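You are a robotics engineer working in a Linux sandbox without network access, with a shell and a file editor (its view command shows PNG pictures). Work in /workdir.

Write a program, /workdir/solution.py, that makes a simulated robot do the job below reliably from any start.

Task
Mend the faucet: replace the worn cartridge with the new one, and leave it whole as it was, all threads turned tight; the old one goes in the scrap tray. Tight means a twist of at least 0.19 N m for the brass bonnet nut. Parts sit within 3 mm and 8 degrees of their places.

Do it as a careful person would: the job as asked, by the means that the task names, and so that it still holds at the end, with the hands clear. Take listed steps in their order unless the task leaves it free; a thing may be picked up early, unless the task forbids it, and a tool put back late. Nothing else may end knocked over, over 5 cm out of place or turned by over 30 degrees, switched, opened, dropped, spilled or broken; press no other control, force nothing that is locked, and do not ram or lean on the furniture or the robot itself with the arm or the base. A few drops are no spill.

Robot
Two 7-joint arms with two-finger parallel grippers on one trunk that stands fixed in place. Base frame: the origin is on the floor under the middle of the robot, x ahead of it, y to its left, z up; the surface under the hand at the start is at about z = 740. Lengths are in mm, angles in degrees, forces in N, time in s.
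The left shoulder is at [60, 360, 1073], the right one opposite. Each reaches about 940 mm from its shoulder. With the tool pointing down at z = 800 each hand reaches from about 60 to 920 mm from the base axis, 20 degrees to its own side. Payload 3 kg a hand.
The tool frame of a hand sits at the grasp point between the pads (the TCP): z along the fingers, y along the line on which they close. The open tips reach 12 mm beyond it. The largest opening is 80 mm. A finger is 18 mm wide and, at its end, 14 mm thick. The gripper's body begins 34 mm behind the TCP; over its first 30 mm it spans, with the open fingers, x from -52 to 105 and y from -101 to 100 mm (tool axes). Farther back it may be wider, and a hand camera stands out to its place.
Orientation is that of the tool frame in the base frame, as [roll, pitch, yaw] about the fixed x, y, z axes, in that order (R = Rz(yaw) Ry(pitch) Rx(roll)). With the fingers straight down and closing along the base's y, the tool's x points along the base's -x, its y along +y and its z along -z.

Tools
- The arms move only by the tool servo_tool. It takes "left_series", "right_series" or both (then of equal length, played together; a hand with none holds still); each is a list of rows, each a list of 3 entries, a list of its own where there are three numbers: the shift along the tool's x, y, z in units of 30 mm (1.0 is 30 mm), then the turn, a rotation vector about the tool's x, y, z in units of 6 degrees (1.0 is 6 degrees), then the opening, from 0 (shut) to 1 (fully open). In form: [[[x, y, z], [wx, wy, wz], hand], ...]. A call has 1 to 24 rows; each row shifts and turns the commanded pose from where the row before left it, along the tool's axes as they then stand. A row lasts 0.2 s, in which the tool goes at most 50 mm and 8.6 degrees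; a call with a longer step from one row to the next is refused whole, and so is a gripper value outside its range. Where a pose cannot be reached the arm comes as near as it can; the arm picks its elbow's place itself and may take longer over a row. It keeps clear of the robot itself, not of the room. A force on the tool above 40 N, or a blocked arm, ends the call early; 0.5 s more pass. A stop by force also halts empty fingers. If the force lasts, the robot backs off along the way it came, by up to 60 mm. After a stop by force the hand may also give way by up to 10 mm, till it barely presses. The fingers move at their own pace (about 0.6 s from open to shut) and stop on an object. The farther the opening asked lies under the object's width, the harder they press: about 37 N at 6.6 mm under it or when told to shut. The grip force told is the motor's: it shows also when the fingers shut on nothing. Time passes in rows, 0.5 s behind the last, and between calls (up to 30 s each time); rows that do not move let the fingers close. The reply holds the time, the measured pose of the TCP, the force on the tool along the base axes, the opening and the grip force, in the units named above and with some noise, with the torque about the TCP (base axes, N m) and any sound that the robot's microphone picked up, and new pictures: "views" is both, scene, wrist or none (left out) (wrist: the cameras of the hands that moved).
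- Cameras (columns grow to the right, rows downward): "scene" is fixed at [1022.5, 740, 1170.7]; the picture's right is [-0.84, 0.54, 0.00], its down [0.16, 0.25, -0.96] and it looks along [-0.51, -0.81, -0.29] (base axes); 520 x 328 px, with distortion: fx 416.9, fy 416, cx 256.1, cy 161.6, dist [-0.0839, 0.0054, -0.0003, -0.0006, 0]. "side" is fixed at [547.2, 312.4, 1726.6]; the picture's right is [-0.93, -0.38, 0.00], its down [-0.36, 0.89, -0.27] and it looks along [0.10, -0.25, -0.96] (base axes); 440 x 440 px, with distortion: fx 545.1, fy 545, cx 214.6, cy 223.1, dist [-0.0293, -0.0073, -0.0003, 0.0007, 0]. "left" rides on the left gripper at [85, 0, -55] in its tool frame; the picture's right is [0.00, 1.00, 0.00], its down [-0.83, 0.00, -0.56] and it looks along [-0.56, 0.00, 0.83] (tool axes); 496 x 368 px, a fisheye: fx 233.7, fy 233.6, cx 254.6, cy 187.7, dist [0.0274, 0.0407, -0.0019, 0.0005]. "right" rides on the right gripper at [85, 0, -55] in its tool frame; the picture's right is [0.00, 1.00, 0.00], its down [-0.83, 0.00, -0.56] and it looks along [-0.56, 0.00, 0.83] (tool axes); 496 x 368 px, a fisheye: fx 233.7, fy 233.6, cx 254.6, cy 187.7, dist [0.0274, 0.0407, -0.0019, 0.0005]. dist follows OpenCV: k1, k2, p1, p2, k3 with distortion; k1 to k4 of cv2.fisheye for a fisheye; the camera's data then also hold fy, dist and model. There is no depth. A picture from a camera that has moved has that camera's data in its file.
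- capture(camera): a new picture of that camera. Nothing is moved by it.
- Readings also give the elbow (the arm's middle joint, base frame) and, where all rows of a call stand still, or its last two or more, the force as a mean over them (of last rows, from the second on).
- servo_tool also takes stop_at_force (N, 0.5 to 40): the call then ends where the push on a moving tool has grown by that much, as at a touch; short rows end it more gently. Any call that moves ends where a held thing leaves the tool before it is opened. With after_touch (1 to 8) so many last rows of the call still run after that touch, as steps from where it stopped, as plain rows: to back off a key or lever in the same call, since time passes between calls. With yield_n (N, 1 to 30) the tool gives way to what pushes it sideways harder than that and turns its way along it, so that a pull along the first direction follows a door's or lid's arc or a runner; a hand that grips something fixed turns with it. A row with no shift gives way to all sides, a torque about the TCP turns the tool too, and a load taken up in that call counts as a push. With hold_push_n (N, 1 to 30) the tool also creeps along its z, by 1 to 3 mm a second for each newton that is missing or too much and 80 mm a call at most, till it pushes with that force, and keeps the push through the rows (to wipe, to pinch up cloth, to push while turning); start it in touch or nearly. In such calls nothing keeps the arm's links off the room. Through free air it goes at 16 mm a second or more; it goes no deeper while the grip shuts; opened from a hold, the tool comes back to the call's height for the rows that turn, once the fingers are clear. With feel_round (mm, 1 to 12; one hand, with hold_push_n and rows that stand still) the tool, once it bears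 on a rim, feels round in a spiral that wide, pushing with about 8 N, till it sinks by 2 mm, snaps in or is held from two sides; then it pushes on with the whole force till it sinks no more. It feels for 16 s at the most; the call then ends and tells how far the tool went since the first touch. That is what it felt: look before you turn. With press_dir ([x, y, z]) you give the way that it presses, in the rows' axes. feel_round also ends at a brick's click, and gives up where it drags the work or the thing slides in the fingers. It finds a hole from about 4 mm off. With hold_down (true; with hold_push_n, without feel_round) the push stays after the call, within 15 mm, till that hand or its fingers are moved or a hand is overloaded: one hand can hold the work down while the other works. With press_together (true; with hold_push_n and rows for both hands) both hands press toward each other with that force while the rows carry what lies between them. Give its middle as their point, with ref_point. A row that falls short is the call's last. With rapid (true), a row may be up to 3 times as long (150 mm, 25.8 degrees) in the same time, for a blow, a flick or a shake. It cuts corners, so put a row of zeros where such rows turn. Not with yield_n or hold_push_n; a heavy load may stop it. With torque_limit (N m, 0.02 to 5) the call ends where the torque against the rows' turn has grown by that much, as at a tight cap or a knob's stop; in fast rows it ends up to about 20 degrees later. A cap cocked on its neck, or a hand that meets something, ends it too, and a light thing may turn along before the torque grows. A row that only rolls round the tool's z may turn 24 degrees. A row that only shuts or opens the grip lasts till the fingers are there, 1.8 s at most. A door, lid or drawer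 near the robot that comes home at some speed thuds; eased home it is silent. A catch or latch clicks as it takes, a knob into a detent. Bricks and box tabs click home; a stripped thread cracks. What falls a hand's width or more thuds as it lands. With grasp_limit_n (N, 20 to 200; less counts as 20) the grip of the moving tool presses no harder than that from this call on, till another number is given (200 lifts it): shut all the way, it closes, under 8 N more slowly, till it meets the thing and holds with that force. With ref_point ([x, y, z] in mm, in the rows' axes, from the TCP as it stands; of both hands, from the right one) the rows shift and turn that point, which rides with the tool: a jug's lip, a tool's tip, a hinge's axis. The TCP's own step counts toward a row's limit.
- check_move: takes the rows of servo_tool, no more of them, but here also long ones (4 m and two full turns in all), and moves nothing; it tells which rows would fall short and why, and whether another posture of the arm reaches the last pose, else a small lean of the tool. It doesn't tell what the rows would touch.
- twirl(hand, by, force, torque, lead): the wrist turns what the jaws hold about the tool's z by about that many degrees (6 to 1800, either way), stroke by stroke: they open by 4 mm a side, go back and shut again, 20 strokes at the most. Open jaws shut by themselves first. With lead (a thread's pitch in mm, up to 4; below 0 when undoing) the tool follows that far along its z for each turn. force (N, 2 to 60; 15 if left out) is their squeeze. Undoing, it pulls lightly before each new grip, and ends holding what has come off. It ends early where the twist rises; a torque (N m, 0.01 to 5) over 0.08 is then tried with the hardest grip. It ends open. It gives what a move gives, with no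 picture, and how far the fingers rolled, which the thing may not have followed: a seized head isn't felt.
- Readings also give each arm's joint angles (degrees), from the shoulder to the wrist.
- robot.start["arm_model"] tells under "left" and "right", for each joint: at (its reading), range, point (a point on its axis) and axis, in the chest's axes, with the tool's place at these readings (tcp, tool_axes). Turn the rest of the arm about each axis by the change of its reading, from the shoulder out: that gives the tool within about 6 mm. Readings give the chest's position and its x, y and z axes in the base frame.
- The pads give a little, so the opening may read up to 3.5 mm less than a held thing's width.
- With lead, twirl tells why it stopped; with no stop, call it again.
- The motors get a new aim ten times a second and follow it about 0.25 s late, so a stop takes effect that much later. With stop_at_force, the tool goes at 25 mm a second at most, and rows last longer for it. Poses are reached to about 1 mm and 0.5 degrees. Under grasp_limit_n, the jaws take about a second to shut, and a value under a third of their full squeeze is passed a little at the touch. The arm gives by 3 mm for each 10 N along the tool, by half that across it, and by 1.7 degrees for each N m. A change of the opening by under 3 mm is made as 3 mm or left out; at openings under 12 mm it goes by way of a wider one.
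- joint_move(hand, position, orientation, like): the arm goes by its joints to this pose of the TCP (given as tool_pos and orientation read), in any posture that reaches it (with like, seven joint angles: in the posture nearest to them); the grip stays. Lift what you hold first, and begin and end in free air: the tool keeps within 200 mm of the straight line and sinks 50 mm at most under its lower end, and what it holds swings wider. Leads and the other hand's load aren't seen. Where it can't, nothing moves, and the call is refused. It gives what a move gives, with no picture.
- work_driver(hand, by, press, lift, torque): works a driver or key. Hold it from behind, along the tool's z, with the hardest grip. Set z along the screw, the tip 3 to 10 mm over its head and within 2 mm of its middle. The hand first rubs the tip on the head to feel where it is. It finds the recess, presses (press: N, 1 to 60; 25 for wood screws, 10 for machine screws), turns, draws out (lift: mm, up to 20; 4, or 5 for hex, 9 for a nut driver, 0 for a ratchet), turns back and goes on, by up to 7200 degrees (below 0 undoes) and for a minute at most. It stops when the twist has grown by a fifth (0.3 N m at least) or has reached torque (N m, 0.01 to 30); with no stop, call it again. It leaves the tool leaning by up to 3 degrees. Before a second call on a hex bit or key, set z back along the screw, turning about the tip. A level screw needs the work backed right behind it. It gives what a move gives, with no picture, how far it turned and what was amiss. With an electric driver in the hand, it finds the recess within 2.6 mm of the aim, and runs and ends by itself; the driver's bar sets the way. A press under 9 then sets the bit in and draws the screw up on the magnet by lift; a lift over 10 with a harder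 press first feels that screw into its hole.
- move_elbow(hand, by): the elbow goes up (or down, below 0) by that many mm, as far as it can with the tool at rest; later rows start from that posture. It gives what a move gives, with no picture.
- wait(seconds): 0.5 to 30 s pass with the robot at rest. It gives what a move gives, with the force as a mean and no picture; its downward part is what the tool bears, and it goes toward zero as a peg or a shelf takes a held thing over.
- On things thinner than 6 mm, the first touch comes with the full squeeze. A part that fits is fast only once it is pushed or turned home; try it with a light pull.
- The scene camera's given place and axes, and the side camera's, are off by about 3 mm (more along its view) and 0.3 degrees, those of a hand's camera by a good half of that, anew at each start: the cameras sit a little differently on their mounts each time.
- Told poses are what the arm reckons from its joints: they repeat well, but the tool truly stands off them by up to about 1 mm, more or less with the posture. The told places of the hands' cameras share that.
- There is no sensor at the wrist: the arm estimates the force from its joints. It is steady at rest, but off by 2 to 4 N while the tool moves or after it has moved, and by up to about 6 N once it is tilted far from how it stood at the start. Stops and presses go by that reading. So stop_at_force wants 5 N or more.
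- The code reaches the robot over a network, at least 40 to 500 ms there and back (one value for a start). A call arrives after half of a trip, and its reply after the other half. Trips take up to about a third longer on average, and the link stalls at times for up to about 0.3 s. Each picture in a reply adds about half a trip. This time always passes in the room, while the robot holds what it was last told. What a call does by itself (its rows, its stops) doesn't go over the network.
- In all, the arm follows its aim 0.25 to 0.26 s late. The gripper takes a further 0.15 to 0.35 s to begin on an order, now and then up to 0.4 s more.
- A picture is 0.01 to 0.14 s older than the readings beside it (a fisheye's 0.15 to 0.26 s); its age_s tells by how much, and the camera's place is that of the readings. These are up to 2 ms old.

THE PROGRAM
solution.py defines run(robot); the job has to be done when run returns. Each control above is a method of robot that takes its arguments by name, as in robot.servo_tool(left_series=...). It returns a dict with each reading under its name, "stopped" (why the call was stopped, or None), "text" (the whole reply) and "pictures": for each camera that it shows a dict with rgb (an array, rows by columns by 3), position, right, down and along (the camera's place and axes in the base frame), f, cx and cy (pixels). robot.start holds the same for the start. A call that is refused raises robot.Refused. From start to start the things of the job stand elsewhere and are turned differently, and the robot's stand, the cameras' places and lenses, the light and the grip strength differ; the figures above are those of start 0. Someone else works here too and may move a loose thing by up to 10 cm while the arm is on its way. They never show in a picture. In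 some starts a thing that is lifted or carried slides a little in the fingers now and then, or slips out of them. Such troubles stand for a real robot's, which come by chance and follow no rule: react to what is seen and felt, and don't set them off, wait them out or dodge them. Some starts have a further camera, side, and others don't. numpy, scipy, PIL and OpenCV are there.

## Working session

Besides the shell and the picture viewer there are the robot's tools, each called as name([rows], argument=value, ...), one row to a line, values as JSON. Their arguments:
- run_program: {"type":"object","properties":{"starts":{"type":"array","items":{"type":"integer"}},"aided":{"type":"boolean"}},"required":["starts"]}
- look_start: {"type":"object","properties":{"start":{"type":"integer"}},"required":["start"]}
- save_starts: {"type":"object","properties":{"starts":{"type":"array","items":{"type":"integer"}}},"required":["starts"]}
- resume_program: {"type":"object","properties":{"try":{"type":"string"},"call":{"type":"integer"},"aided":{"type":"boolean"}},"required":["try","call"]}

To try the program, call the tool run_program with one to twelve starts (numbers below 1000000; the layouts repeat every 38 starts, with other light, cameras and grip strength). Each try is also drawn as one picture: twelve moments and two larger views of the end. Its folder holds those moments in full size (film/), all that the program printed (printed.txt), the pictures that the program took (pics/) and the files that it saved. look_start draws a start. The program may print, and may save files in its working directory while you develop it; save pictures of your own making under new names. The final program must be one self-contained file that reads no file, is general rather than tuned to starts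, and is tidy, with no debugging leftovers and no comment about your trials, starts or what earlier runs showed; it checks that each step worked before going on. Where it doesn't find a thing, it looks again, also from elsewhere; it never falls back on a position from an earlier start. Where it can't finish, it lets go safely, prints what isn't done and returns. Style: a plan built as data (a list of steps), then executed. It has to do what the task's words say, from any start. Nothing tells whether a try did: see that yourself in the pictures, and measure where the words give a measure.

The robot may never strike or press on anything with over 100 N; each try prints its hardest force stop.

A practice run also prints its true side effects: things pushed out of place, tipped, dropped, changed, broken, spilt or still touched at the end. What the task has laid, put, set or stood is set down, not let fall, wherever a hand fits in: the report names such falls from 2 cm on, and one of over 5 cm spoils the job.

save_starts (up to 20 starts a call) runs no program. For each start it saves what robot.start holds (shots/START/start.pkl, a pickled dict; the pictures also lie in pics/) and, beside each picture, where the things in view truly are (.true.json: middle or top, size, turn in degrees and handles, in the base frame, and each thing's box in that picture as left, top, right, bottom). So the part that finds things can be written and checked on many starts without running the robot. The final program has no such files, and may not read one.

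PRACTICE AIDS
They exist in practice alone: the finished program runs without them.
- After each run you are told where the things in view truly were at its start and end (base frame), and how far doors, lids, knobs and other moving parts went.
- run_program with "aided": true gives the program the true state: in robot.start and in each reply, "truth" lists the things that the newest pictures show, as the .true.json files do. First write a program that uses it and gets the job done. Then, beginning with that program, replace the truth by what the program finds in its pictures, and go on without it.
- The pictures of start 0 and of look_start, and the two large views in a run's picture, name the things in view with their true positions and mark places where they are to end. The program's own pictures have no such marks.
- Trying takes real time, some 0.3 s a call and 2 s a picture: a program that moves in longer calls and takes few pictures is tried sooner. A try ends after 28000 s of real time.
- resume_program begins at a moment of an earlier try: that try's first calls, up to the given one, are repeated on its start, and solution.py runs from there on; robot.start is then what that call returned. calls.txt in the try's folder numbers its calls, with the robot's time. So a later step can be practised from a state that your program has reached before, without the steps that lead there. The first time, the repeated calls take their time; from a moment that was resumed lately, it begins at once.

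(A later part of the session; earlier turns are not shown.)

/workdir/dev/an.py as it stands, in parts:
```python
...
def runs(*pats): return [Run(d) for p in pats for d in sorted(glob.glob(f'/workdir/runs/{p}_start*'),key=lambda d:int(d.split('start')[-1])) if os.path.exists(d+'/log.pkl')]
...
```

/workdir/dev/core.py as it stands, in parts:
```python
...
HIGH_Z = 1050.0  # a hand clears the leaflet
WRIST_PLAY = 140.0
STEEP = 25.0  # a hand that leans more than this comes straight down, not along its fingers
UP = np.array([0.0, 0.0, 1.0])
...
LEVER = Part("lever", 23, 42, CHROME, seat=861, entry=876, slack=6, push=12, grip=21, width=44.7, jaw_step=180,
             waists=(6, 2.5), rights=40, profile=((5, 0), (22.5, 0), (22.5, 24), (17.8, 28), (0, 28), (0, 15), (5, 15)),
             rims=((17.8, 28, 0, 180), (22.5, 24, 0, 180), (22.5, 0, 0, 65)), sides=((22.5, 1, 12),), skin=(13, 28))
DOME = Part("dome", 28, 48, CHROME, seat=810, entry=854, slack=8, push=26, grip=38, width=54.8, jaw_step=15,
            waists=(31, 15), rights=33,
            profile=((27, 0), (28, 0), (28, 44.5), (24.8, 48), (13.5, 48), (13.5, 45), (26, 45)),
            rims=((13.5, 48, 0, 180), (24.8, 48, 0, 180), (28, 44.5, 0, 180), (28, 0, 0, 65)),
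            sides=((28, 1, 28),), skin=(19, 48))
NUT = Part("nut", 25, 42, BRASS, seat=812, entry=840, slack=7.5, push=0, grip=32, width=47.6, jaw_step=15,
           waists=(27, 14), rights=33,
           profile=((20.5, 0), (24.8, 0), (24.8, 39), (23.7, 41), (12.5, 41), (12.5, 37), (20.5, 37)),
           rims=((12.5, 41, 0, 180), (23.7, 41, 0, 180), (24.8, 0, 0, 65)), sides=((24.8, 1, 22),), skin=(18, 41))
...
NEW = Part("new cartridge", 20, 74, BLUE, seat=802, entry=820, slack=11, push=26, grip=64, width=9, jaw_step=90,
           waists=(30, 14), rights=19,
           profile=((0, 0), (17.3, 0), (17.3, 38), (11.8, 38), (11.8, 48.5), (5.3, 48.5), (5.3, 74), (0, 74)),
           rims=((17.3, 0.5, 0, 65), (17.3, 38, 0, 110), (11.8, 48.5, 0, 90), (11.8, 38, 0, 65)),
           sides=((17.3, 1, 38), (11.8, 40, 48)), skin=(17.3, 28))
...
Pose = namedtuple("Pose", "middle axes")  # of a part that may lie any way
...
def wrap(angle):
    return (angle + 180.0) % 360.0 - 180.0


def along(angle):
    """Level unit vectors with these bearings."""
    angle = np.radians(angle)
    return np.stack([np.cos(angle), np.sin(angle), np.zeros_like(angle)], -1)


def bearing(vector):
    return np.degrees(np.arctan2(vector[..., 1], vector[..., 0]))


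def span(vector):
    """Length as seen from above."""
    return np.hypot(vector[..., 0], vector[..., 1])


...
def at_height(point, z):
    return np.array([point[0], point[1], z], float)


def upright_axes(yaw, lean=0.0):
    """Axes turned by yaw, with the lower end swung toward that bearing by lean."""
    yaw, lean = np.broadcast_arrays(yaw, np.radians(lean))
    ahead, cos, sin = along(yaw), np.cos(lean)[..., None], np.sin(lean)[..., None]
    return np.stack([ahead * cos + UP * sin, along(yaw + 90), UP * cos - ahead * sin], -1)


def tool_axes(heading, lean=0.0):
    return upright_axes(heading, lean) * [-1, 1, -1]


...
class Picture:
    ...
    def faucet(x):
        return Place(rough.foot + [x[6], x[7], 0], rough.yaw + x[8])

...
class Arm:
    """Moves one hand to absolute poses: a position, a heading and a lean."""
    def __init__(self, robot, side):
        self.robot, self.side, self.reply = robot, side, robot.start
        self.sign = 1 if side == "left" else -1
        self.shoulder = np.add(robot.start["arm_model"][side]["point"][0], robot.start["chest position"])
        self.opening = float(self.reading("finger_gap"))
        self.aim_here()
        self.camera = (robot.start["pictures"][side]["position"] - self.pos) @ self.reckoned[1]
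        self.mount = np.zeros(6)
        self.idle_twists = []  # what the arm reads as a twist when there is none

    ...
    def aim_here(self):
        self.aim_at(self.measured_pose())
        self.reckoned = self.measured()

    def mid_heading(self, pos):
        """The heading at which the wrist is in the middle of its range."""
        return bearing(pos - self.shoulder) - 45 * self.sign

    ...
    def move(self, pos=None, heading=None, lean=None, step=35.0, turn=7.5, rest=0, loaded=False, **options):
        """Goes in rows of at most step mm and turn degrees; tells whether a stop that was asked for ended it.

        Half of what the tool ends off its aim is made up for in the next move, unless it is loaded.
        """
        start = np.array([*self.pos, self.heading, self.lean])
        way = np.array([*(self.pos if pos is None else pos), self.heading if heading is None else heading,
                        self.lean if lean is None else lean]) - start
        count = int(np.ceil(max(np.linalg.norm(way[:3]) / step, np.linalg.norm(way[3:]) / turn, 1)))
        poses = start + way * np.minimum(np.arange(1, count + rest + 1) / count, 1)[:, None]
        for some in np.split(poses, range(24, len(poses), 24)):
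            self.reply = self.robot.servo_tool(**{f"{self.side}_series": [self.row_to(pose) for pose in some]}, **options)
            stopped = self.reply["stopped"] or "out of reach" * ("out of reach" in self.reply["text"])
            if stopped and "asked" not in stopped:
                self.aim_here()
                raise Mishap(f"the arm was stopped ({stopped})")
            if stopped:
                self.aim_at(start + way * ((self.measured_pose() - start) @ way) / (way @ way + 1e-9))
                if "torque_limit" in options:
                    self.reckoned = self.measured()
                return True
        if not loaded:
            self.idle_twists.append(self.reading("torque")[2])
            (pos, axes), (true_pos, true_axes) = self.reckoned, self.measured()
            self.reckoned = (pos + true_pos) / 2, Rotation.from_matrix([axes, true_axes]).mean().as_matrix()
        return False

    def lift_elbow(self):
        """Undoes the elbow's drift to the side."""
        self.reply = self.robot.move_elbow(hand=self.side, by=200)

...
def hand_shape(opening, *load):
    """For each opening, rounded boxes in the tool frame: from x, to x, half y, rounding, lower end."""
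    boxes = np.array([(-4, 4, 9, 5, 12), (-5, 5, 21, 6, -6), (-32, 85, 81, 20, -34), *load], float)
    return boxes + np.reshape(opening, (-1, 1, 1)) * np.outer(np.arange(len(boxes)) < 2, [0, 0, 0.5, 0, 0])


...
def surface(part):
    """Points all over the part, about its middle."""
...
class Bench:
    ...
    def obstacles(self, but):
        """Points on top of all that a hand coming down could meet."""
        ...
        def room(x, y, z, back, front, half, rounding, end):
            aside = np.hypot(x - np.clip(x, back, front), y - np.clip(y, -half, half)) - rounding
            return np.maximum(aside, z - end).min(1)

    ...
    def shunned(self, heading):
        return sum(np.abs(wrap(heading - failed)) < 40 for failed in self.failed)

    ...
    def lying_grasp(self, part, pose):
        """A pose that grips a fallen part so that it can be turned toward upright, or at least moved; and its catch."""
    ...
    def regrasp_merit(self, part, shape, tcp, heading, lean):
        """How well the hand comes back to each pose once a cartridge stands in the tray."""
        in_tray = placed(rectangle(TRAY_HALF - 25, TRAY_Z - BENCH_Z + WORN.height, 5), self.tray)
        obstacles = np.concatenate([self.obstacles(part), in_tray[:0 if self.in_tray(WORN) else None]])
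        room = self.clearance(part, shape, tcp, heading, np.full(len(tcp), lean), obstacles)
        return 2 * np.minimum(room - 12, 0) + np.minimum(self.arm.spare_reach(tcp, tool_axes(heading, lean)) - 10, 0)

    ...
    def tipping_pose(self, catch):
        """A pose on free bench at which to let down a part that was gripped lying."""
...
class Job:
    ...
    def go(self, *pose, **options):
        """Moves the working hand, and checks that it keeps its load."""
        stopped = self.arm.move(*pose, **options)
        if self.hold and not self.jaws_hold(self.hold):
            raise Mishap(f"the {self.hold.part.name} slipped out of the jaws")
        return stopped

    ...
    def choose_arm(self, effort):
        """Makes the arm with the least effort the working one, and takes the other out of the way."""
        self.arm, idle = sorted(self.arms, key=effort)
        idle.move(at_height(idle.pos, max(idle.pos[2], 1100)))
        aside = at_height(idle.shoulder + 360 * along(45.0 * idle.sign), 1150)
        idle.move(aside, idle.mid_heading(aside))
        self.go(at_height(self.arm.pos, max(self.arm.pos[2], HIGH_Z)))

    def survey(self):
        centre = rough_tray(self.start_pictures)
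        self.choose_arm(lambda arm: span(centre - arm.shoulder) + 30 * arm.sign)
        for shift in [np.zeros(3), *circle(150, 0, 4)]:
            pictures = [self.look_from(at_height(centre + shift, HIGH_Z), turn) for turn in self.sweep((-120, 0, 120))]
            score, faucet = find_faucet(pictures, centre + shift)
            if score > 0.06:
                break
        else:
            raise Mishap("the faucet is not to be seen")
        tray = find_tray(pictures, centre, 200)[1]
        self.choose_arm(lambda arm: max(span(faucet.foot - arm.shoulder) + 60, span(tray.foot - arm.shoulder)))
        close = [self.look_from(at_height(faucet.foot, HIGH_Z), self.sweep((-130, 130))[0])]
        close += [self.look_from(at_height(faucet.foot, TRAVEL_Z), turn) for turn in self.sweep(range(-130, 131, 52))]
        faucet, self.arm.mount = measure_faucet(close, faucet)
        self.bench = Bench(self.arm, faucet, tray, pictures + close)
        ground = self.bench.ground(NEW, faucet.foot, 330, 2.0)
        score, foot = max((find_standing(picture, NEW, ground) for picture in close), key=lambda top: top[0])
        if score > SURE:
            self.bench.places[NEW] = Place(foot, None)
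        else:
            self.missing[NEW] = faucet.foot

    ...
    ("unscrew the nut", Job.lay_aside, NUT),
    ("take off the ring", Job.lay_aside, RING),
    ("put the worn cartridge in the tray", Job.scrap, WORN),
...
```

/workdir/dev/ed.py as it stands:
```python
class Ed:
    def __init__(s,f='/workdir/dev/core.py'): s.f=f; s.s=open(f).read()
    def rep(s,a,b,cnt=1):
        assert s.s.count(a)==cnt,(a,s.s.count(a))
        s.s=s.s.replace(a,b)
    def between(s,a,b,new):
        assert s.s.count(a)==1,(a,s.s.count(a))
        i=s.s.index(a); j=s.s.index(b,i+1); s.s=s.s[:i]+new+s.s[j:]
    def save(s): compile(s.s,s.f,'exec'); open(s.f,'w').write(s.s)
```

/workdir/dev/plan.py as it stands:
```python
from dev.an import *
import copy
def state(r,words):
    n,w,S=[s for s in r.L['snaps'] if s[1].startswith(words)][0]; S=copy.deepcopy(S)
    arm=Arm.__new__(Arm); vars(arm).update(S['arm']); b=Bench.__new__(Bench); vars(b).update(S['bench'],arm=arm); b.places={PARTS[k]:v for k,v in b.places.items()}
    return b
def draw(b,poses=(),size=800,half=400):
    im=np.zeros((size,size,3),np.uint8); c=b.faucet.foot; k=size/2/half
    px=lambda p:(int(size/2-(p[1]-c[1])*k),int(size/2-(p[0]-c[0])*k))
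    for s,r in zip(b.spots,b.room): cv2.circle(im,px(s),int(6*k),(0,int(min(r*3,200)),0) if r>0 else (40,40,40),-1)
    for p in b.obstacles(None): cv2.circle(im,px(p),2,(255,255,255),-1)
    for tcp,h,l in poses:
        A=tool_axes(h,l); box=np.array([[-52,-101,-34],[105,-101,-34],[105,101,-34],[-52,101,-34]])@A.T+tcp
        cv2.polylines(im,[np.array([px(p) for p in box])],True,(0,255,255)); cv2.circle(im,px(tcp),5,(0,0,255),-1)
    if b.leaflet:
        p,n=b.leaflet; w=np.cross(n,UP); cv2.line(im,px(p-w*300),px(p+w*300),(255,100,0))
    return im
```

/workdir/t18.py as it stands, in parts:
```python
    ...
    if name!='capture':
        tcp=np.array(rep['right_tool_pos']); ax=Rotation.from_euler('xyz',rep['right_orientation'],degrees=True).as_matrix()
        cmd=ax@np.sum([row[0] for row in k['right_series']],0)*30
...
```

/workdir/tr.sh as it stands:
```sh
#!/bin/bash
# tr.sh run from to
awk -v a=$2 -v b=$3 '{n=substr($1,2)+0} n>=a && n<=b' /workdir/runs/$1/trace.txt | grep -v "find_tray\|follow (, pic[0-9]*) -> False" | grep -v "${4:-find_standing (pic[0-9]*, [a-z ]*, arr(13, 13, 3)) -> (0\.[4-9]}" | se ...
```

```bash
cd /workdir; cat > e1.py <<'E'
import sys; sys.path.insert(0,'dev')
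from ed import Ed
e=Ed()
e.rep('if gap < 1.5 * part.radius:','if gap < catch.width / 3:')
e.between('''        top = tool_axes(0.0, catch.lean)''','''        x, y, z = (middle +''','''        top, again = tool_axes(0.0, catch.lean) @ axes[:, 2], (heading, 0.0)
        if top[2] < np.cos(np.radians(part.rights)):  # it will lie, and the next grip leans toward its top
            again = (heading + bearing(top), -45.0) if top[0] > 0 else (heading + bearing(-top), 28.0)
        merit = merit + self.regrasp_merit(part, hand_shape(2 * part.radius + 16), tcp, *again)
''')
e.save()
E
python3 e1.py; sed -i "s/vars(b).update(S\['bench'\],arm=arm);/vars(b).update(S['bench'],arm=arm); vars(b).setdefault('failed',[]); vars(b).setdefault('inland',b.room*0+150);/" dev/plan.py
cat > t34.py <<'E'
from dev.plan import *
import time
Arm.can_reach=lambda *a:True
b=state(Run('031_start9'),'take off the ring')
i=np.argmax(np.minimum(b.room,60)+np.min([span(b.spots-o) for o in b.obstacles(None)[::3]],0)-np.maximum(span(b.spots-b.arm.shoulder)-650,0)); s=b.spots[i]; print(s,b.room[i])
for part,tilt,roll in [(LEVER,90,90),(LEVER,173,0),(DOME,90,0),(DOME,180,0),(NUT,90,0),(NUT,180,0),(NEW,90,0),(NEW,109,0)]:
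    A=upright_axes(30.,tilt)@upright_axes(float(roll))
    if part is LEVER and tilt==173: A=upright_axes(30.,173 if (upright_axes(30.,173.)[2,0]>0) else 187.)
    pose=Pose(s-(surface(part)@A.T)[:,2].min()*UP,A); t=time.process_time()
    try:
        g,c=b.lying_grasp(part,pose); t1=time.process_time(); p=b.tipping_pose(c)
        top=tool_axes(0.,c.lean)@c.pose.axes[:,2]
        print(f'{part.name:14}{tilt} grasp z{g[0][2]-740:.0f} h{g[1]:.0f} lean {g[2]:.0f} mid{c.pose.middle} w{c.width:.0f} handle{c.pose.axes[:,0]} -> lean {c.lean} h {c.height:.0f} tilt {np.degrees(np.arccos(top[2])):.0f} | {p[0]} {t1-t:.1f}s {time.process_time()-t1:.1f}s')
    except Mishap as e: print(part.name,tilt,e)
E
python3 t34.py
```

```text
[198.9  360.14 740.  ] 0.0
lever         90 grasp z25 h30 lean 12 mid[ 7.83 -0.    1.34] w60 handle[-0.  1. -0.] -> lean -48.0 h 18 tilt 30 | [582.9  180.14 758.45] 1.5s 0.5s
lever         173 grasp z30 h30 lean 28 mid[ 6.6  -0.   12.42] w45 handle[ 0.82 -0.   -0.57] -> lean -52.0 h 25 tilt 93 | [606.9  192.14 765.44] 1.6s 0.9s
dome          90 grasp z31 h30 lean 24 mid[-6.39  0.    5.85] w56 handle[-0.41  0.   -0.91] -> lean -56.0 h 37 tilt 10 | [ 474.9  -143.86  777.07] 1.5s 0.3s
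dome          180 grasp z35 h-54 lean 36 mid[ 5.29 -0.   10.28] w56 handle[ 0.08 -0.99 -0.06] -> lean -54.0 h 30 tilt 90 | [ 498.9  -167.86  769.61] 1.6s 0.6s
nut           90 grasp z27 h30 lean 28 mid[0. 0. 3.] w50 handle[-0.47  0.   -0.88] -> lean -52.0 h 26 tilt 10 | [ 438.9  -119.86  766.34] 1.6s 0.4s
nut           180 grasp z29 h-36 lean -56 mid[-5.39 -0.    6.63] w49 handle[ 0.23 -0.91  0.34] -> lean 34.0 h 27 tilt 90 | [390.9  -47.86 767.15] 1.4s 0.7s
new cartridge 90 grasp z20 h30 lean 28 mid[ 6.18 -0.   -0.29] w35 handle[-0.47  0.   -0.88] -> lean -56.0 h 33 tilt 6 | [510.9   72.14 773.32] 2.0s 0.2s
new cartridge 109 grasp z24 h-150 lean -52 mid[-5.87 -0.    3.19] w35 handle[ 0.54 -0.   -0.84] -> lean 40.0 h 39 tilt 17 | [654.9  228.14 779.11] 2.0s 0.2s
```

```bash
cd /workdir; cat > e1.py <<'E'
import sys; sys.path.insert(0,'dev')
from ed import Ed
e=Ed()
e.between('''        skew = np.degrees(np.arcsin(np.minimum''','''        cost[tcp[:, 2]''','''        cost += 0.7 * np.maximum(width - 2 * part.radius, 0) + back + np.abs(lean) / 20 + 9 * self.shunned(heading)
''')
e.save()
E
python3 e1.py; python3 t34.py | cut -c1-150
cat > solution.py <<'E'
import sys; sys.path.insert(0,'/workdir/dev')
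import wrap as W
def run(robot): W.run(robot)
E
cp solution.py dev/stub_full.py
```

```text
[198.9  360.14 740.  ] 0.0
lever         90 grasp z25 h24 lean 16 mid[ 7.65 -0.84  0.81] w47 handle[ 0.1   0.99 -0.03] -> lean -46.0 h 18 tilt 29 | [582.9  180.14 758.09] 1.5s 0
lever         173 grasp z30 h-6 lean 32 mid[ 7.01 -0.82 12.08] w46 handle[ 0.62 -0.58 -0.53] -> lean -52.0 h 24 tilt 90 | [570.9  168.14 764.35] 1.6s 
dome          90 grasp z31 h30 lean 24 mid[-6.39  0.    5.85] w56 handle[-0.41  0.   -0.91] -> lean -56.0 h 37 tilt 10 | [ 474.9  -143.86  777.07] 1.5
dome          180 grasp z35 h-54 lean 36 mid[ 5.29 -0.   10.28] w56 handle[ 0.08 -0.99 -0.06] -> lean -54.0 h 30 tilt 90 | [ 498.9  -167.86  769.61] 1
nut           90 grasp z27 h30 lean 28 mid[0. 0. 3.] w50 handle[-0.47  0.   -0.88] -> lean -52.0 h 26 tilt 10 | [ 438.9  -119.86  766.34] 1.6s 0.4s
nut           180 grasp z29 h-36 lean -56 mid[-5.39 -0.    6.63] w49 handle[ 0.23 -0.91  0.34] -> lean 34.0 h 27 tilt 90 | [390.9  -47.86 767.15] 1.5s
new cartridge 90 grasp z20 h30 lean 28 mid[ 6.18 -0.   -0.29] w35 handle[-0.47  0.   -0.88] -> lean -56.0 h 33 tilt 6 | [510.9   72.14 773.32] 2.0s 0.
new cartridge 109 grasp z24 h-150 lean -52 mid[-5.87 -0.    3.19] w35 handle[ 0.54 -0.   -0.84] -> lean 40.0 h 39 tilt 17 | [654.9  228.14 779.11] 2.0
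```

run_program(starts=[11], aided=true)

```text
start 11: the program ran to its end; ended at 171 s after 100 calls; force stops 0; side effects: none; picture: runs/039_start11/film.png
truly, at the start (base frame, mm): new cartridge middle [466.0, 35.0, 777.0], turned 142.0 degrees; faucet lever middle [530.0, -80.0, 879.0], turned -180.0 degrees; chrome dome middle [495.0, -80.0, 834.0], turned -180.0 degrees; scrap tray top [687.0, -52.0, 744.0], turned -168.0 degrees; faucet leaflet middle [665.0, -285.0, 873.0], turned 179.0 degrees; cover plate middle [786.0, -629.0, 869.0], turned 90.0 degrees; cover plate middle [786.0, -629.0, 863.0], turned 89.0 degrees
truly, at the end (base frame, mm): new cartridge middle [466.0, 35.0, 777.0], turned 142.0 degrees; limit ring middle [495.0, -80.0, 844.0], turned -180.0 degrees; faucet lever middle [573.0, 47.0, 760.0], turned 30.0 degrees; brass bonnet nut middle [495.0, -80.0, 837.0], turned 102.0 degrees; chrome dome middle [363.0, -8.0, 764.0], turned 120.0 degrees; worn cartridge middle [495.0, -82.0, 839.0], turned -180.0 degrees; scrap tray top [687.0, -52.0, 744.0], turned -168.0 degrees; scrap tray middle [687.0, -52.0, 752.0], turned -168.0 degrees; faucet leaflet middle [665.0, -285.0, 873.0], turned 179.0 degrees; blue liner tile middle [804.0, -85.0, 748.0], turned -90.0 degrees; blue liner tile middle [804.0, 50.0, 748.0], turned -90.0 degrees; long white tile middle [867.0, -98.0, 745.0], turned -90.0 degrees; patterned tile middle [867.0, 7.0, 745.0], turned 0.0 degrees; green tile middle [867.0, 86.0, 745.0], turned -180.0 degrees
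[95] While trying to unscrew the nut: the arm was stopped (stopped in row 16 (right hand): the arm was blocked (forearm on something outside); the commanded pose is now the measured one).
[97] While trying to unscrew the nut: the arm was stopped (stopped in row 2 (right hand): the arm was blocked (forearm on something outside); the commanded pose is now the measured one).
[98] While trying to unscrew the nut: the arm was stopped (stopped in row 2 (right hand): the arm was blocked; the commanded pose is now the measured one).
[99] While trying to unscrew the nut: the arm was stopped (stopped in row 2 (right hand): the arm was blocked; the commanded pose is now the measured one).
[100] While letting go: the arm was stopped (stopped in row 2 (right hand): the arm was blocked; the commanded pose is now the measured one).
[100] Not done: unscrew the nut; take off the ring; put the worn cartridge in the tray; push in the new cartridge; put the ring back; put the nut back; tighten the nut; push the dome back on; push the lever
```

```bash
cd /workdir; ./tr.sh 039_start11 72 100; python3 - <<'E'
from dev.an import *
r=Run('039_start11')
for n in list(range(5,30,4))+list(range(74,101)):
    c=r.L['calls'][n-1]
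    if 'right_elbow' in c[2] and c[0]!='capture': print(n,c[0],c[2]['right_elbow'],c[2]['right_joint angles'])
print(r.L['bench']['leaflet'])
E
```

```text
[72]    mv4 t123.2 [494.7, -80.1, 845.6] [179.9, -0.1, 22.8] F[3.1, 2.7, -13.9] Tz-0.05 g49.0   [(70.0, 834.0)]
[73]    mv1 t124.0 [494.7, -80.0, 845.6] [179.9, -0.1, 22.8] F[0.5, -0.8, -0.8] Tz-0.04 g49.0   [(70.0, 834.0)]
[73] > release ()
[74]    mv1 t125.3 [494.7, -80.0, 845.6] [179.9, -0.1, 22.8] F[1.3, -0.6, -0.1] Tz-0.07 g63.2   
[75]    mv12 t128.3 [495.6, -80.5, 847.7] [-180.0, -0.2, 132.6] F[1.0, 0.5, 0.1] Tz-0.16 g63.2   
[76]    mv1 t129.2 [495.2, -79.4, 845.6] [-180.0, -0.1, 133.1] F[0.6, 0.3, 0.2] Tz-0.09 g63.2   
[76] > grip (, nut)
[77]    mv1 t131.0 [495.1, -79.5, 845.7] [-180.0, -0.1, 133.1] F[0.5, 0.2, -0.1] Tz-0.09 g47.9   
[78]    mv1 t131.8 [495.1, -79.5, 845.7] [-180.0, -0.1, 133.1] F[0.3, 2.9, -3.0] Tz-0.11 g47.9   [(70.0, 834.0)]
[79]    mv16 t135.7 [495.4, -79.8, 846.7] [180.0, -0.2, 23.3] F[2.2, 3.4, -1.5] Tz-0.05 g47.9 {'tl': 1.0}  [(-39.0, 835.0)]
[80]    mv4 t137.1 [495.4, -79.8, 846.7] [180.0, -0.2, 23.3] F[5.0, 6.3, -14.7] Tz-0.06 g47.9   [(-39.0, 835.0)]
[81]    mv1 t137.9 [495.4, -79.8, 846.7] [180.0, -0.2, 23.3] F[2.1, 2.7, -1.5] Tz-0.06 g47.9   [(-39.0, 835.0)]
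[81] > release ()
[82]    mv1 t139.2 [494.4, -80.1, 846.8] [-180.0, -0.3, 22.8] F[0.6, 1.7, 0.1] Tz-0.1 g63.9   
[83]    mv12 t142.2 [495.4, -80.2, 849.3] [179.9, 0.1, 132.8] F[0.8, -0.6, -0.2] Tz0.03 g63.9   
[84]    mv1 t143.1 [494.6, -80.8, 847.0] [179.9, 0.1, 133.1] F[1.3, 0.5, 0.0] Tz0.12 g63.9   
[84] > grip (, nut)
[85]    mv1 t144.8 [495.1, -80.1, 846.6] [179.9, 0.1, 132.8] F[-1.2, 0.6, 1.5] Tz-0.1 g49.0   
[86]    mv1 t145.6 [495.1, -80.1, 846.6] [179.9, 0.1, 132.8] F[-1.0, 0.2, -1.0] Tz-0.07 g49.0   [(-39.0, 835.0)]
[87]    mv16 t149.4 [495.0, -80.1, 847.2] [179.8, -0.1, 23.1] F[0.8, -0.2, -3.2] Tz-0.02 g49.0 {'tl': 1.0}  [(-149.0, 836.0)]
[88]    mv4 t150.9 [495.0, -80.1, 847.3] [179.8, -0.1, 22.9] F[2.5, 1.8, -14.4] Tz0.0 g48.6   [(-149.0, 836.0)]
[89]    mv1 t151.7 [495.0, -80.1, 847.2] [179.8, -0.1, 22.9] F[0.2, -1.3, -0.4] Tz0.01 g49.0   [(-149.0, 836.0)]
[89] > release ()
[90]    mv1 t153.1 [495.0, -80.0, 847.2] [179.8, -0.1, 22.9] F[0.8, -0.9, -0.4] Tz-0.04 g63.9   
[91]    mv12 t156.1 [495.7, -80.0, 848.8] [-179.8, -0.1, 132.4] F[0.9, 0.1, 0.1] Tz-0.1 g63.9   
[92]    mv1 t157.0 [495.5, -80.0, 846.6] [-179.8, -0.1, 133.0] F[0.3, -0.4, 0.7] Tz-0.06 g63.9   
[92] > grip (, nut)
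[93]    mv1 t158.9 [495.3, -80.3, 846.8] [-179.8, -0.1, 133.0] F[1.4, 1.0, -0.6] Tz0.0 g49.3   
[94]    mv1 t159.8 [495.3, -80.3, 846.8] [-179.8, 0.0, 133.0] F[2.7, 2.0, -5.7] Tz-0.03 g49.3   [(-149.0, 836.0)]
[95]    mv16 t166.0 [494.9, -80.1, 847.8] [-180.0, -0.2, 24.4] F[4.5, -7.0, -1.9] Tz0.0 g49.3 {'tl': 1.0} STOP row 16 : the arm was blocked (forearm on something outside); the commanded pose is now th
[95] PRINT While trying to unscrew the nut: the arm was stopped (row 16 : the arm was blocked (forearm on something outside); the commanded pose is now the measured one).
[95] > release ()
[96]    mv1 t167.6 [493.5, -79.5, 848.1] [-180.0, -0.2, 24.7] F[0.5, -0.4, -0.9] Tz-0.14 g63.2   ['the right forearm leant on something, up to 40 N', 'hardest press of base, trunk or arm so far: 61 N'
[96] STEP unscrew the nut
[96] > take (, nut)
[97]    mv3 t168.5 [493.0, -78.5, 850.0] [-179.9, -0.1, 24.8] F[-1.0, -0.9, 0.3] Tz-0.12 g63.2  STOP row 2 : the arm was blocked (forearm on something outside); the commanded pose is now the measured 
[97] PRINT While trying to unscrew the nut: the arm was stopped (row 2 : the arm was blocked (forearm on something outside); the commanded pose is now the measured one).
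[97] STEP unscrew the nut
[97] > take (, nut)
[98]    mv3 t169.4 [491.9, -78.3, 852.5] [-179.9, -0.2, 24.7] F[-0.6, 0.1, 0.0] Tz-0.09 g63.2  STOP row 2 : the arm was blocked; the commanded pose is now the measured one ['the right forearm leant on
[98] PRINT While trying to unscrew the nut: the arm was stopped (row 2 : the arm was blocked; the commanded pose is now the measured one).
[98] STEP unscrew the nut
[98] > take (, nut)
[99]    mv3 t170.3 [491.1, -77.3, 855.7] [-179.9, -0.2, 24.8] F[0.3, 0.2, -0.7] Tz-0.09 g63.2  STOP row 2 : the arm was blocked; the commanded pose is now the measured one ['the right forearm leant on
[99] PRINT While trying to unscrew the nut: the arm was stopped (row 2 : the arm was blocked; the commanded pose is now the measured one).
[100]    mv3 t171.3 [490.7, -76.8, 858.0] [-179.9, -0.2, 24.8] F[0.5, -0.4, -0.4] Tz-0.1 g63.2  STOP row 2 : the arm was blocked; the commanded pose is now the measured one ['the right forearm leant o
[100] PRINT While letting go: the arm was stopped (row 2 : the arm was blocked; the commanded pose is now the measured one).
[100] PRINT Not done: unscrew the nut; take off the ring; put the worn cartridge in the tray; push in the new cartridge; put the ring back; put the nut back; tighten the nut; push the dome back on; pu
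13 servo_tool [95.1, -296.0, 1391.0] [-31.0, -7.4, 62.2, 125.7, 7.9, 58.0, -180.8]
17 servo_tool [185.0, -335.9, 1373.9] [-20.0, 10.9, 52.7, 132.0, -12.9, 42.3, -114.0]
21 servo_tool [174.0, -321.1, 1376.9] [-6.8, 8.2, 39.4, 132.6, -8.0, 41.1, -13.5]
25 servo_tool [168.9, -313.1, 1377.0] [3.9, 7.4, 28.8, 132.5, -5.8, 41.1, 89.4]
29 servo_tool [170.0, -316.1, 1378.1] [-1.2, 7.4, 34.0, 133.0, -6.3, 40.9, 37.5]
74 servo_tool [306.2, -447.9, 1268.9] [-36.9, 46.4, 68.4, 129.2, -61.6, 50.0, -129.7]
75 servo_tool [236.9, -320.2, 1344.9] [-1.2, 20.5, 32.1, 133.3, -20.9, 30.9, 94.8]
76 servo_tool [239.2, -320.1, 1343.0] [-1.0, 20.8, 32.0, 133.2, -21.4, 30.7, 94.7]
77 servo_tool [237.9, -320.1, 1343.9] [-1.1, 20.8, 32.0, 133.2, -21.4, 30.7, 94.7]
78 servo_tool [237.9, -320.1, 1343.9] [-1.1, 20.8, 32.0, 133.3, -21.4, 30.7, 94.7]
79 servo_tool [305.9, -449.0, 1269.0] [-37.1, 46.5, 68.6, 129.1, -61.7, 50.1, -130.2]
80 servo_tool [305.1, -449.0, 1269.0] [-37.1, 46.4, 68.6, 129.2, -61.7, 50.0, -130.2]
81 servo_tool [306.0, -449.0, 1269.1] [-37.0, 46.4, 68.5, 129.1, -61.6, 50.0, -130.2]
82 servo_tool [305.0, -448.9, 1270.1] [-37.1, 46.2, 68.5, 129.3, -61.6, 49.9, -129.7]
83 servo_tool [235.1, -320.1, 1346.1] [-1.3, 20.2, 32.3, 133.4, -21.2, 30.9, 94.9]
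84 servo_tool [235.9, -320.1, 1345.0] [-1.3, 20.4, 32.1, 133.6, -21.5, 30.6, 94.8]
85 servo_tool [237.0, -319.9, 1344.0] [-1.0, 20.6, 31.9, 133.3, -21.6, 30.6, 95.2]
86 servo_tool [237.0, -319.9, 1344.0] [-1.0, 20.6, 31.9, 133.3, -21.6, 30.6, 95.2]
87 servo_tool [305.9, -450.0, 1268.0] [-37.3, 46.7, 69.0, 129.1, -61.9, 50.6, -129.8]
88 servo_tool [304.8, -450.1, 1269.0] [-37.3, 46.6, 69.0, 129.2, -61.8, 50.5, -129.7]
89 servo_tool [306.0, -450.0, 1268.9] [-37.2, 46.6, 68.9, 129.1, -61.8, 50.5, -129.7]
90 servo_tool [306.0, -450.0, 1268.9] [-37.2, 46.6, 68.9, 129.1, -61.8, 50.5, -129.7]
91 servo_tool [237.0, -321.0, 1345.2] [-1.8, 20.5, 32.8, 133.1, -21.1, 31.4, 95.1]
92 servo_tool [239.0, -321.1, 1343.9] [-1.7, 20.9, 32.6, 133.0, -21.6, 31.3, 94.9]
93 servo_tool [238.1, -321.1, 1344.0] [-1.7, 20.8, 32.6, 133.1, -21.6, 31.2, 95.0]
94 servo_tool [238.1, -321.1, 1344.0] [-1.6, 20.7, 32.6, 133.1, -21.6, 31.2, 95.0]
95 servo_tool [306.0, -455.1, 1266.1] [-38.0, 47.4, 69.6, 129.3, -62.5, 50.9, -130.9]
96 servo_tool [306.1, -453.9, 1266.0] [-37.9, 47.4, 69.7, 129.3, -62.5, 51.0, -131.1]
97 servo_tool [306.0, -453.0, 1266.0] [-37.9, 47.3, 70.0, 129.3, -62.2, 51.2, -131.2]
98 servo_tool [304.9, -453.8, 1267.9] [-38.2, 47.1, 70.3, 129.5, -61.9, 51.3, -131.2]
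99 servo_tool [303.0, -453.9, 1270.0] [-38.5, 46.8, 70.9, 129.6, -61.5, 51.5, -131.3]
100 servo_tool [302.0, -454.3, 1271.0] [-38.7, 46.6, 71.3, 129.7, -61.2, 51.6, -131.3]
(array([ 550.79, -234.93,  829.14]), array([0.01, 0.87, 0.49]))
```

View /workdir/runs/039_start11/film.png

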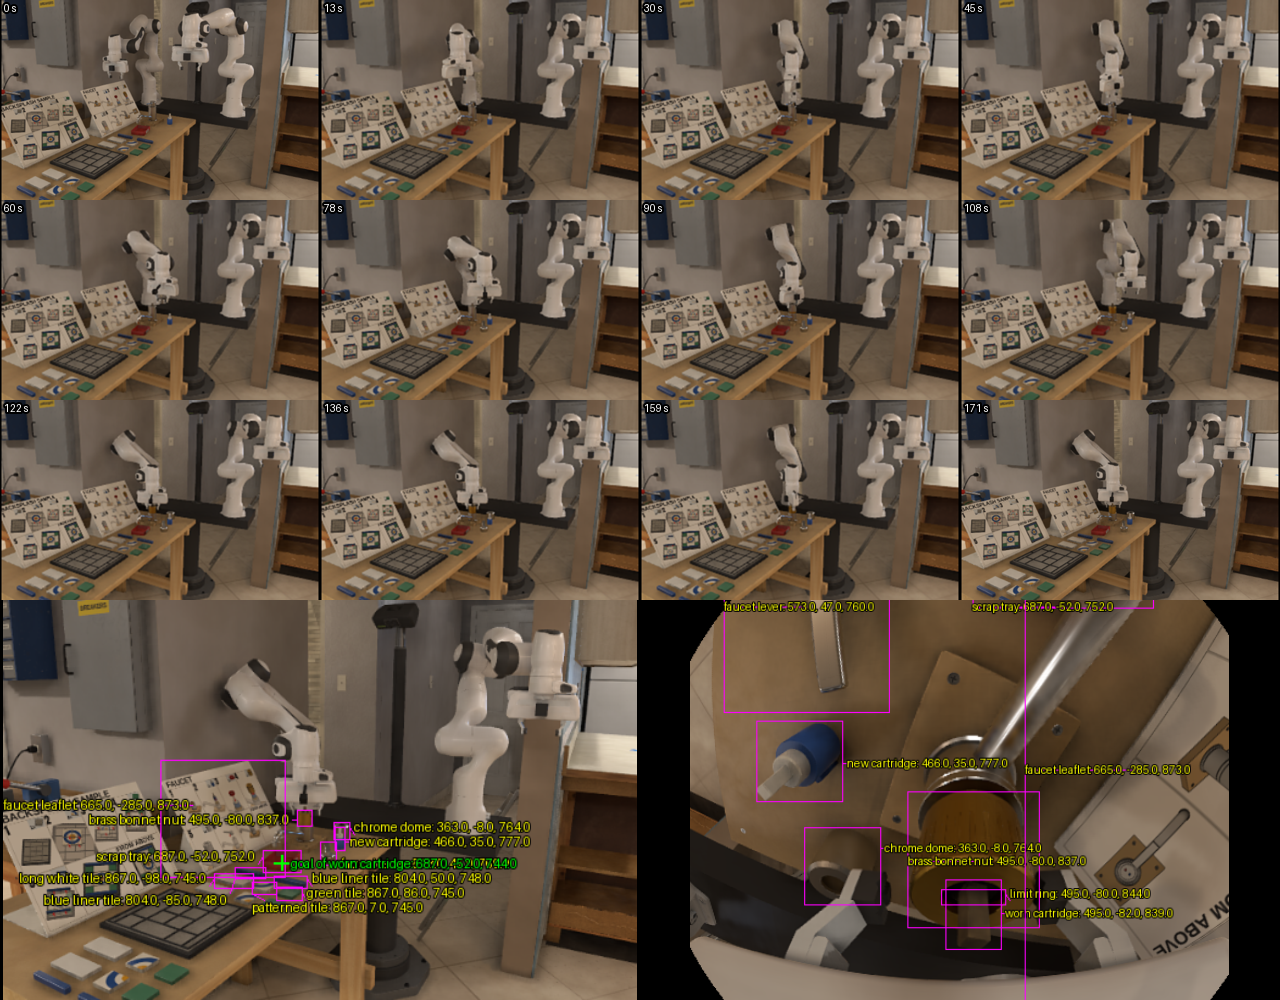

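```bash
cd /workdir; cat > t35.py <<'E'
from dev.an import *
D=[]
for r in runs('029','031','039'):
    side=r.L.get('side'); 
    if not side: continue
    sg=1 if side=='left' else -1; sh=np.array([60,360*sg,1073.])
    for name,k,rep in r.L['calls']:
        if name=='servo_tool' and f'{side}_series' in k and f'{side}_elbow' in rep:
            pos=np.array(rep[f'{side}_tool_pos']); A=Rotation.from_euler('xyz',rep[f'{side}_orientation'],degrees=True).as_matrix(); h=bearing(A[:,1])-90
            turn=wrap(h-(bearing(pos-sh)-45*sg)); e=np.array(rep[f'{side}_elbow'])-sh
            D.append((r.start,sg,span(pos-sh),pos[2],turn,sg*e[1],sg*e@along(bearing(pos-sh)+90),rep[f'{side}_joint angles'][6]))
D=np.array(D)
for sg in (-1,1):
  print('sign',sg,'max outward of the shoulder / off the arm plane')
  for lo,hi in ((380,480),(480,540),(540,600),(600,660),(660,720),(720,830)):
    row=''
    for t in range(-140,140,40):
        m=(D[:,1]==sg)&(D[:,2]>lo)&(D[:,2]<=hi)&(D[:,4]>=t-0.5)&(D[:,4]<t+40.5)&(D[:,3]<1000)
        row+=f'{D[m,5].max():5.0f}/{D[m,6].max():4.0f} ' if m.any() else '     -     '
    print(lo,hi,row)
r=Run('039_start11'); print(r.L['start']['arm_model']['right']['range'])
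for n in range(58,75):
    c=r.L['calls'][n-1]
    if c[0]!='capture': print(n,c[0],c[2]['right_tool_pos'],c[2]['right_orientation'][2],c[2]['right_elbow'],c[2]['right_joint angles'])
E
python3 t35.py
```

```text
sign -1 max outward of the shoulder / off the arm plane
380 480    58/   7    27/  98    54/   9    63/  23    48/   1    49/   1    62/  11 
480 540     8/  92   -31/  77   -36/  29    62/ 102    -7/ 108    94/ 213    95/ 213 
540 600   -97/  -4   -28/  42     8/  49    24/  62    30/  57    61/  87   -80/  18 
600 660   -48/  63   -19/  50   -94/  12    68/ 109   -78/  44   110/ 136   110/ 144 
660 720   -29/  56   -26/  67    11/  99    13/ 103    30/ 125    44/ 137    68/ 161 
720 830   -49/   2   -26/  37    -3/  69   -10/  68    -6/  74    37/ 111   141/ 105 
sign 1 max outward of the shoulder / off the arm plane
380 480      -          -          -          -          -          -          -     
480 540   -74/  11   -42/  58   -38/  58   -27/  27   -72/  23      -       -82/  -0 
540 600   -68/  54   -24/  72   -59/  79   -39/  75   -69/  50   -98/  31   -68/  18 
600 660   -31/ 119   -52/  94   -47/  66   -45/  63   -80/  58  -108/  26   -88/  19 
660 720   -31/ 119    -2/  94   -22/  75   -21/  56   -70/  38  -111/  19  -123/  24 
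720 830   -39/  92  -113/  73  -119/  69   -74/  55   -97/  44  -149/  28  -109/  12 
[[-164.0, 164.0], [-99.0, 99.0], [-164.0, 164.0], [6.0, 174.0], [-164.0, 164.0], [-33.0, 179.0], [-209.0, 119.0]]
58 servo_tool [363.5, -8.1, 783.8] -165.0 [254.2, -281.0, 1324.0] [9.7, 26.9, 33.0, 140.1, -41.3, 22.0, 63.9]
59 servo_tool [363.8, -7.8, 778.4] -165.0 [256.9, -278.9, 1319.9] [10.6, 27.7, 31.9, 139.7, -42.3, 21.5, 64.6]
60 servo_tool [363.8, -7.8, 778.5] -165.0 [256.9, -278.9, 1319.9] [10.6, 27.7, 31.9, 139.7, -42.2, 21.5, 64.6]
61 servo_tool [363.4, -8.3, 828.1] -165.0 [221.0, -297.0, 1350.0] [2.9, 19.6, 41.8, 142.6, -31.0, 25.8, 56.4]
63 servo_tool [363.4, -7.7, 934.6] -165.0 [97.0, -295.1, 1390.9] [-9.0, -3.1, 58.6, 143.2, 4.3, 38.5, 31.2]
64 servo_tool [495.7, -79.7, 935.4] -102.0 [181.9, -333.9, 1375.0] [-19.8, 10.4, 52.5, 132.4, -12.3, 42.2, -36.5]
65 move_elbow [495.7, -79.9, 935.3] -102.3 [181.9, -333.9, 1375.0] [-19.7, 10.3, 52.4, 132.5, -12.3, 42.1, -36.2]
66 servo_tool [495.4, -80.6, 935.1] 132.2 [170.0, -318.0, 1376.9] [-3.8, 7.6, 36.5, 133.0, -7.2, 41.1, 85.8]
67 servo_tool [495.7, -79.2, 849.8] 133.0 [236.0, -320.0, 1345.0] [-1.2, 20.2, 32.2, 133.3, -20.5, 31.0, 94.1]
68 servo_tool [495.5, -80.1, 844.0] 132.6 [239.0, -318.2, 1343.1] [-0.3, 20.8, 31.1, 133.3, -21.8, 30.4, 95.6]
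69 servo_tool [495.6, -80.3, 844.5] 132.7 [237.9, -318.2, 1342.8] [-0.4, 20.8, 31.2, 133.3, -21.6, 30.3, 95.4]
70 servo_tool [495.6, -80.3, 844.5] 132.7 [237.9, -318.1, 1344.1] [-0.4, 20.8, 31.2, 133.4, -21.6, 30.3, 95.4]
71 servo_tool [494.7, -80.1, 845.6] 23.0 [306.0, -449.1, 1269.0] [-36.9, 46.5, 68.4, 129.1, -61.8, 50.2, -129.8]
72 servo_tool [494.7, -80.1, 845.6] 22.8 [306.0, -449.1, 1269.0] [-36.9, 46.4, 68.4, 129.2, -61.7, 50.1, -129.6]
73 servo_tool [494.7, -80.0, 845.6] 22.8 [306.2, -447.9, 1268.9] [-36.9, 46.4, 68.4, 129.2, -61.6, 50.1, -129.7]
74 servo_tool [494.7, -80.0, 845.6] 22.8 [306.2, -447.9, 1268.9] [-36.9, 46.4, 68.4, 129.2, -61.6, 50.0, -129.7]
```

```bash
cd /workdir; cat > e1.py <<'E'
import sys; sys.path.insert(0,'dev')
from ed import Ed
e=Ed()
e.between('''        aside = at_height(idle.shoulder''','''        self.go(at_height(self.arm.pos, max''','''        aside = at_height(idle.shoulder + [420, 0, 0], IDLE_Z)
        idle.move(aside, idle.mid_heading(aside))
''')
e.rep('''WRIST_PLAY = 140.0
''','''IDLE_Z = 1280.0  # the other hand passes under it
CRAMPED = 580.0  # nearer to the shoulder than this, a turning wrist swings the elbow far out
WRIST_PLAY = 140.0
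''')
e.rep('''        self.choose_arm(lambda arm: max(span(faucet.foot - arm.shoulder) + 60, span(tray.foot - arm.shoulder)))
''','''        self.choose_arm(lambda arm: max(span(faucet.foot - arm.shoulder) + 60, span(tray.foot - arm.shoulder))
                        + 2 * max(CRAMPED - span(faucet.foot - arm.shoulder), 0))
''')
e.rep('''            if stopped and "asked" not in stopped:
                self.aim_here()
''','''            if stopped and "asked" not in stopped:
                if "blocked" in stopped:
                    self.lift_elbow()
                self.aim_here()
''')
e.save()
E
python3 e1.py
```

```text
(no output)
```

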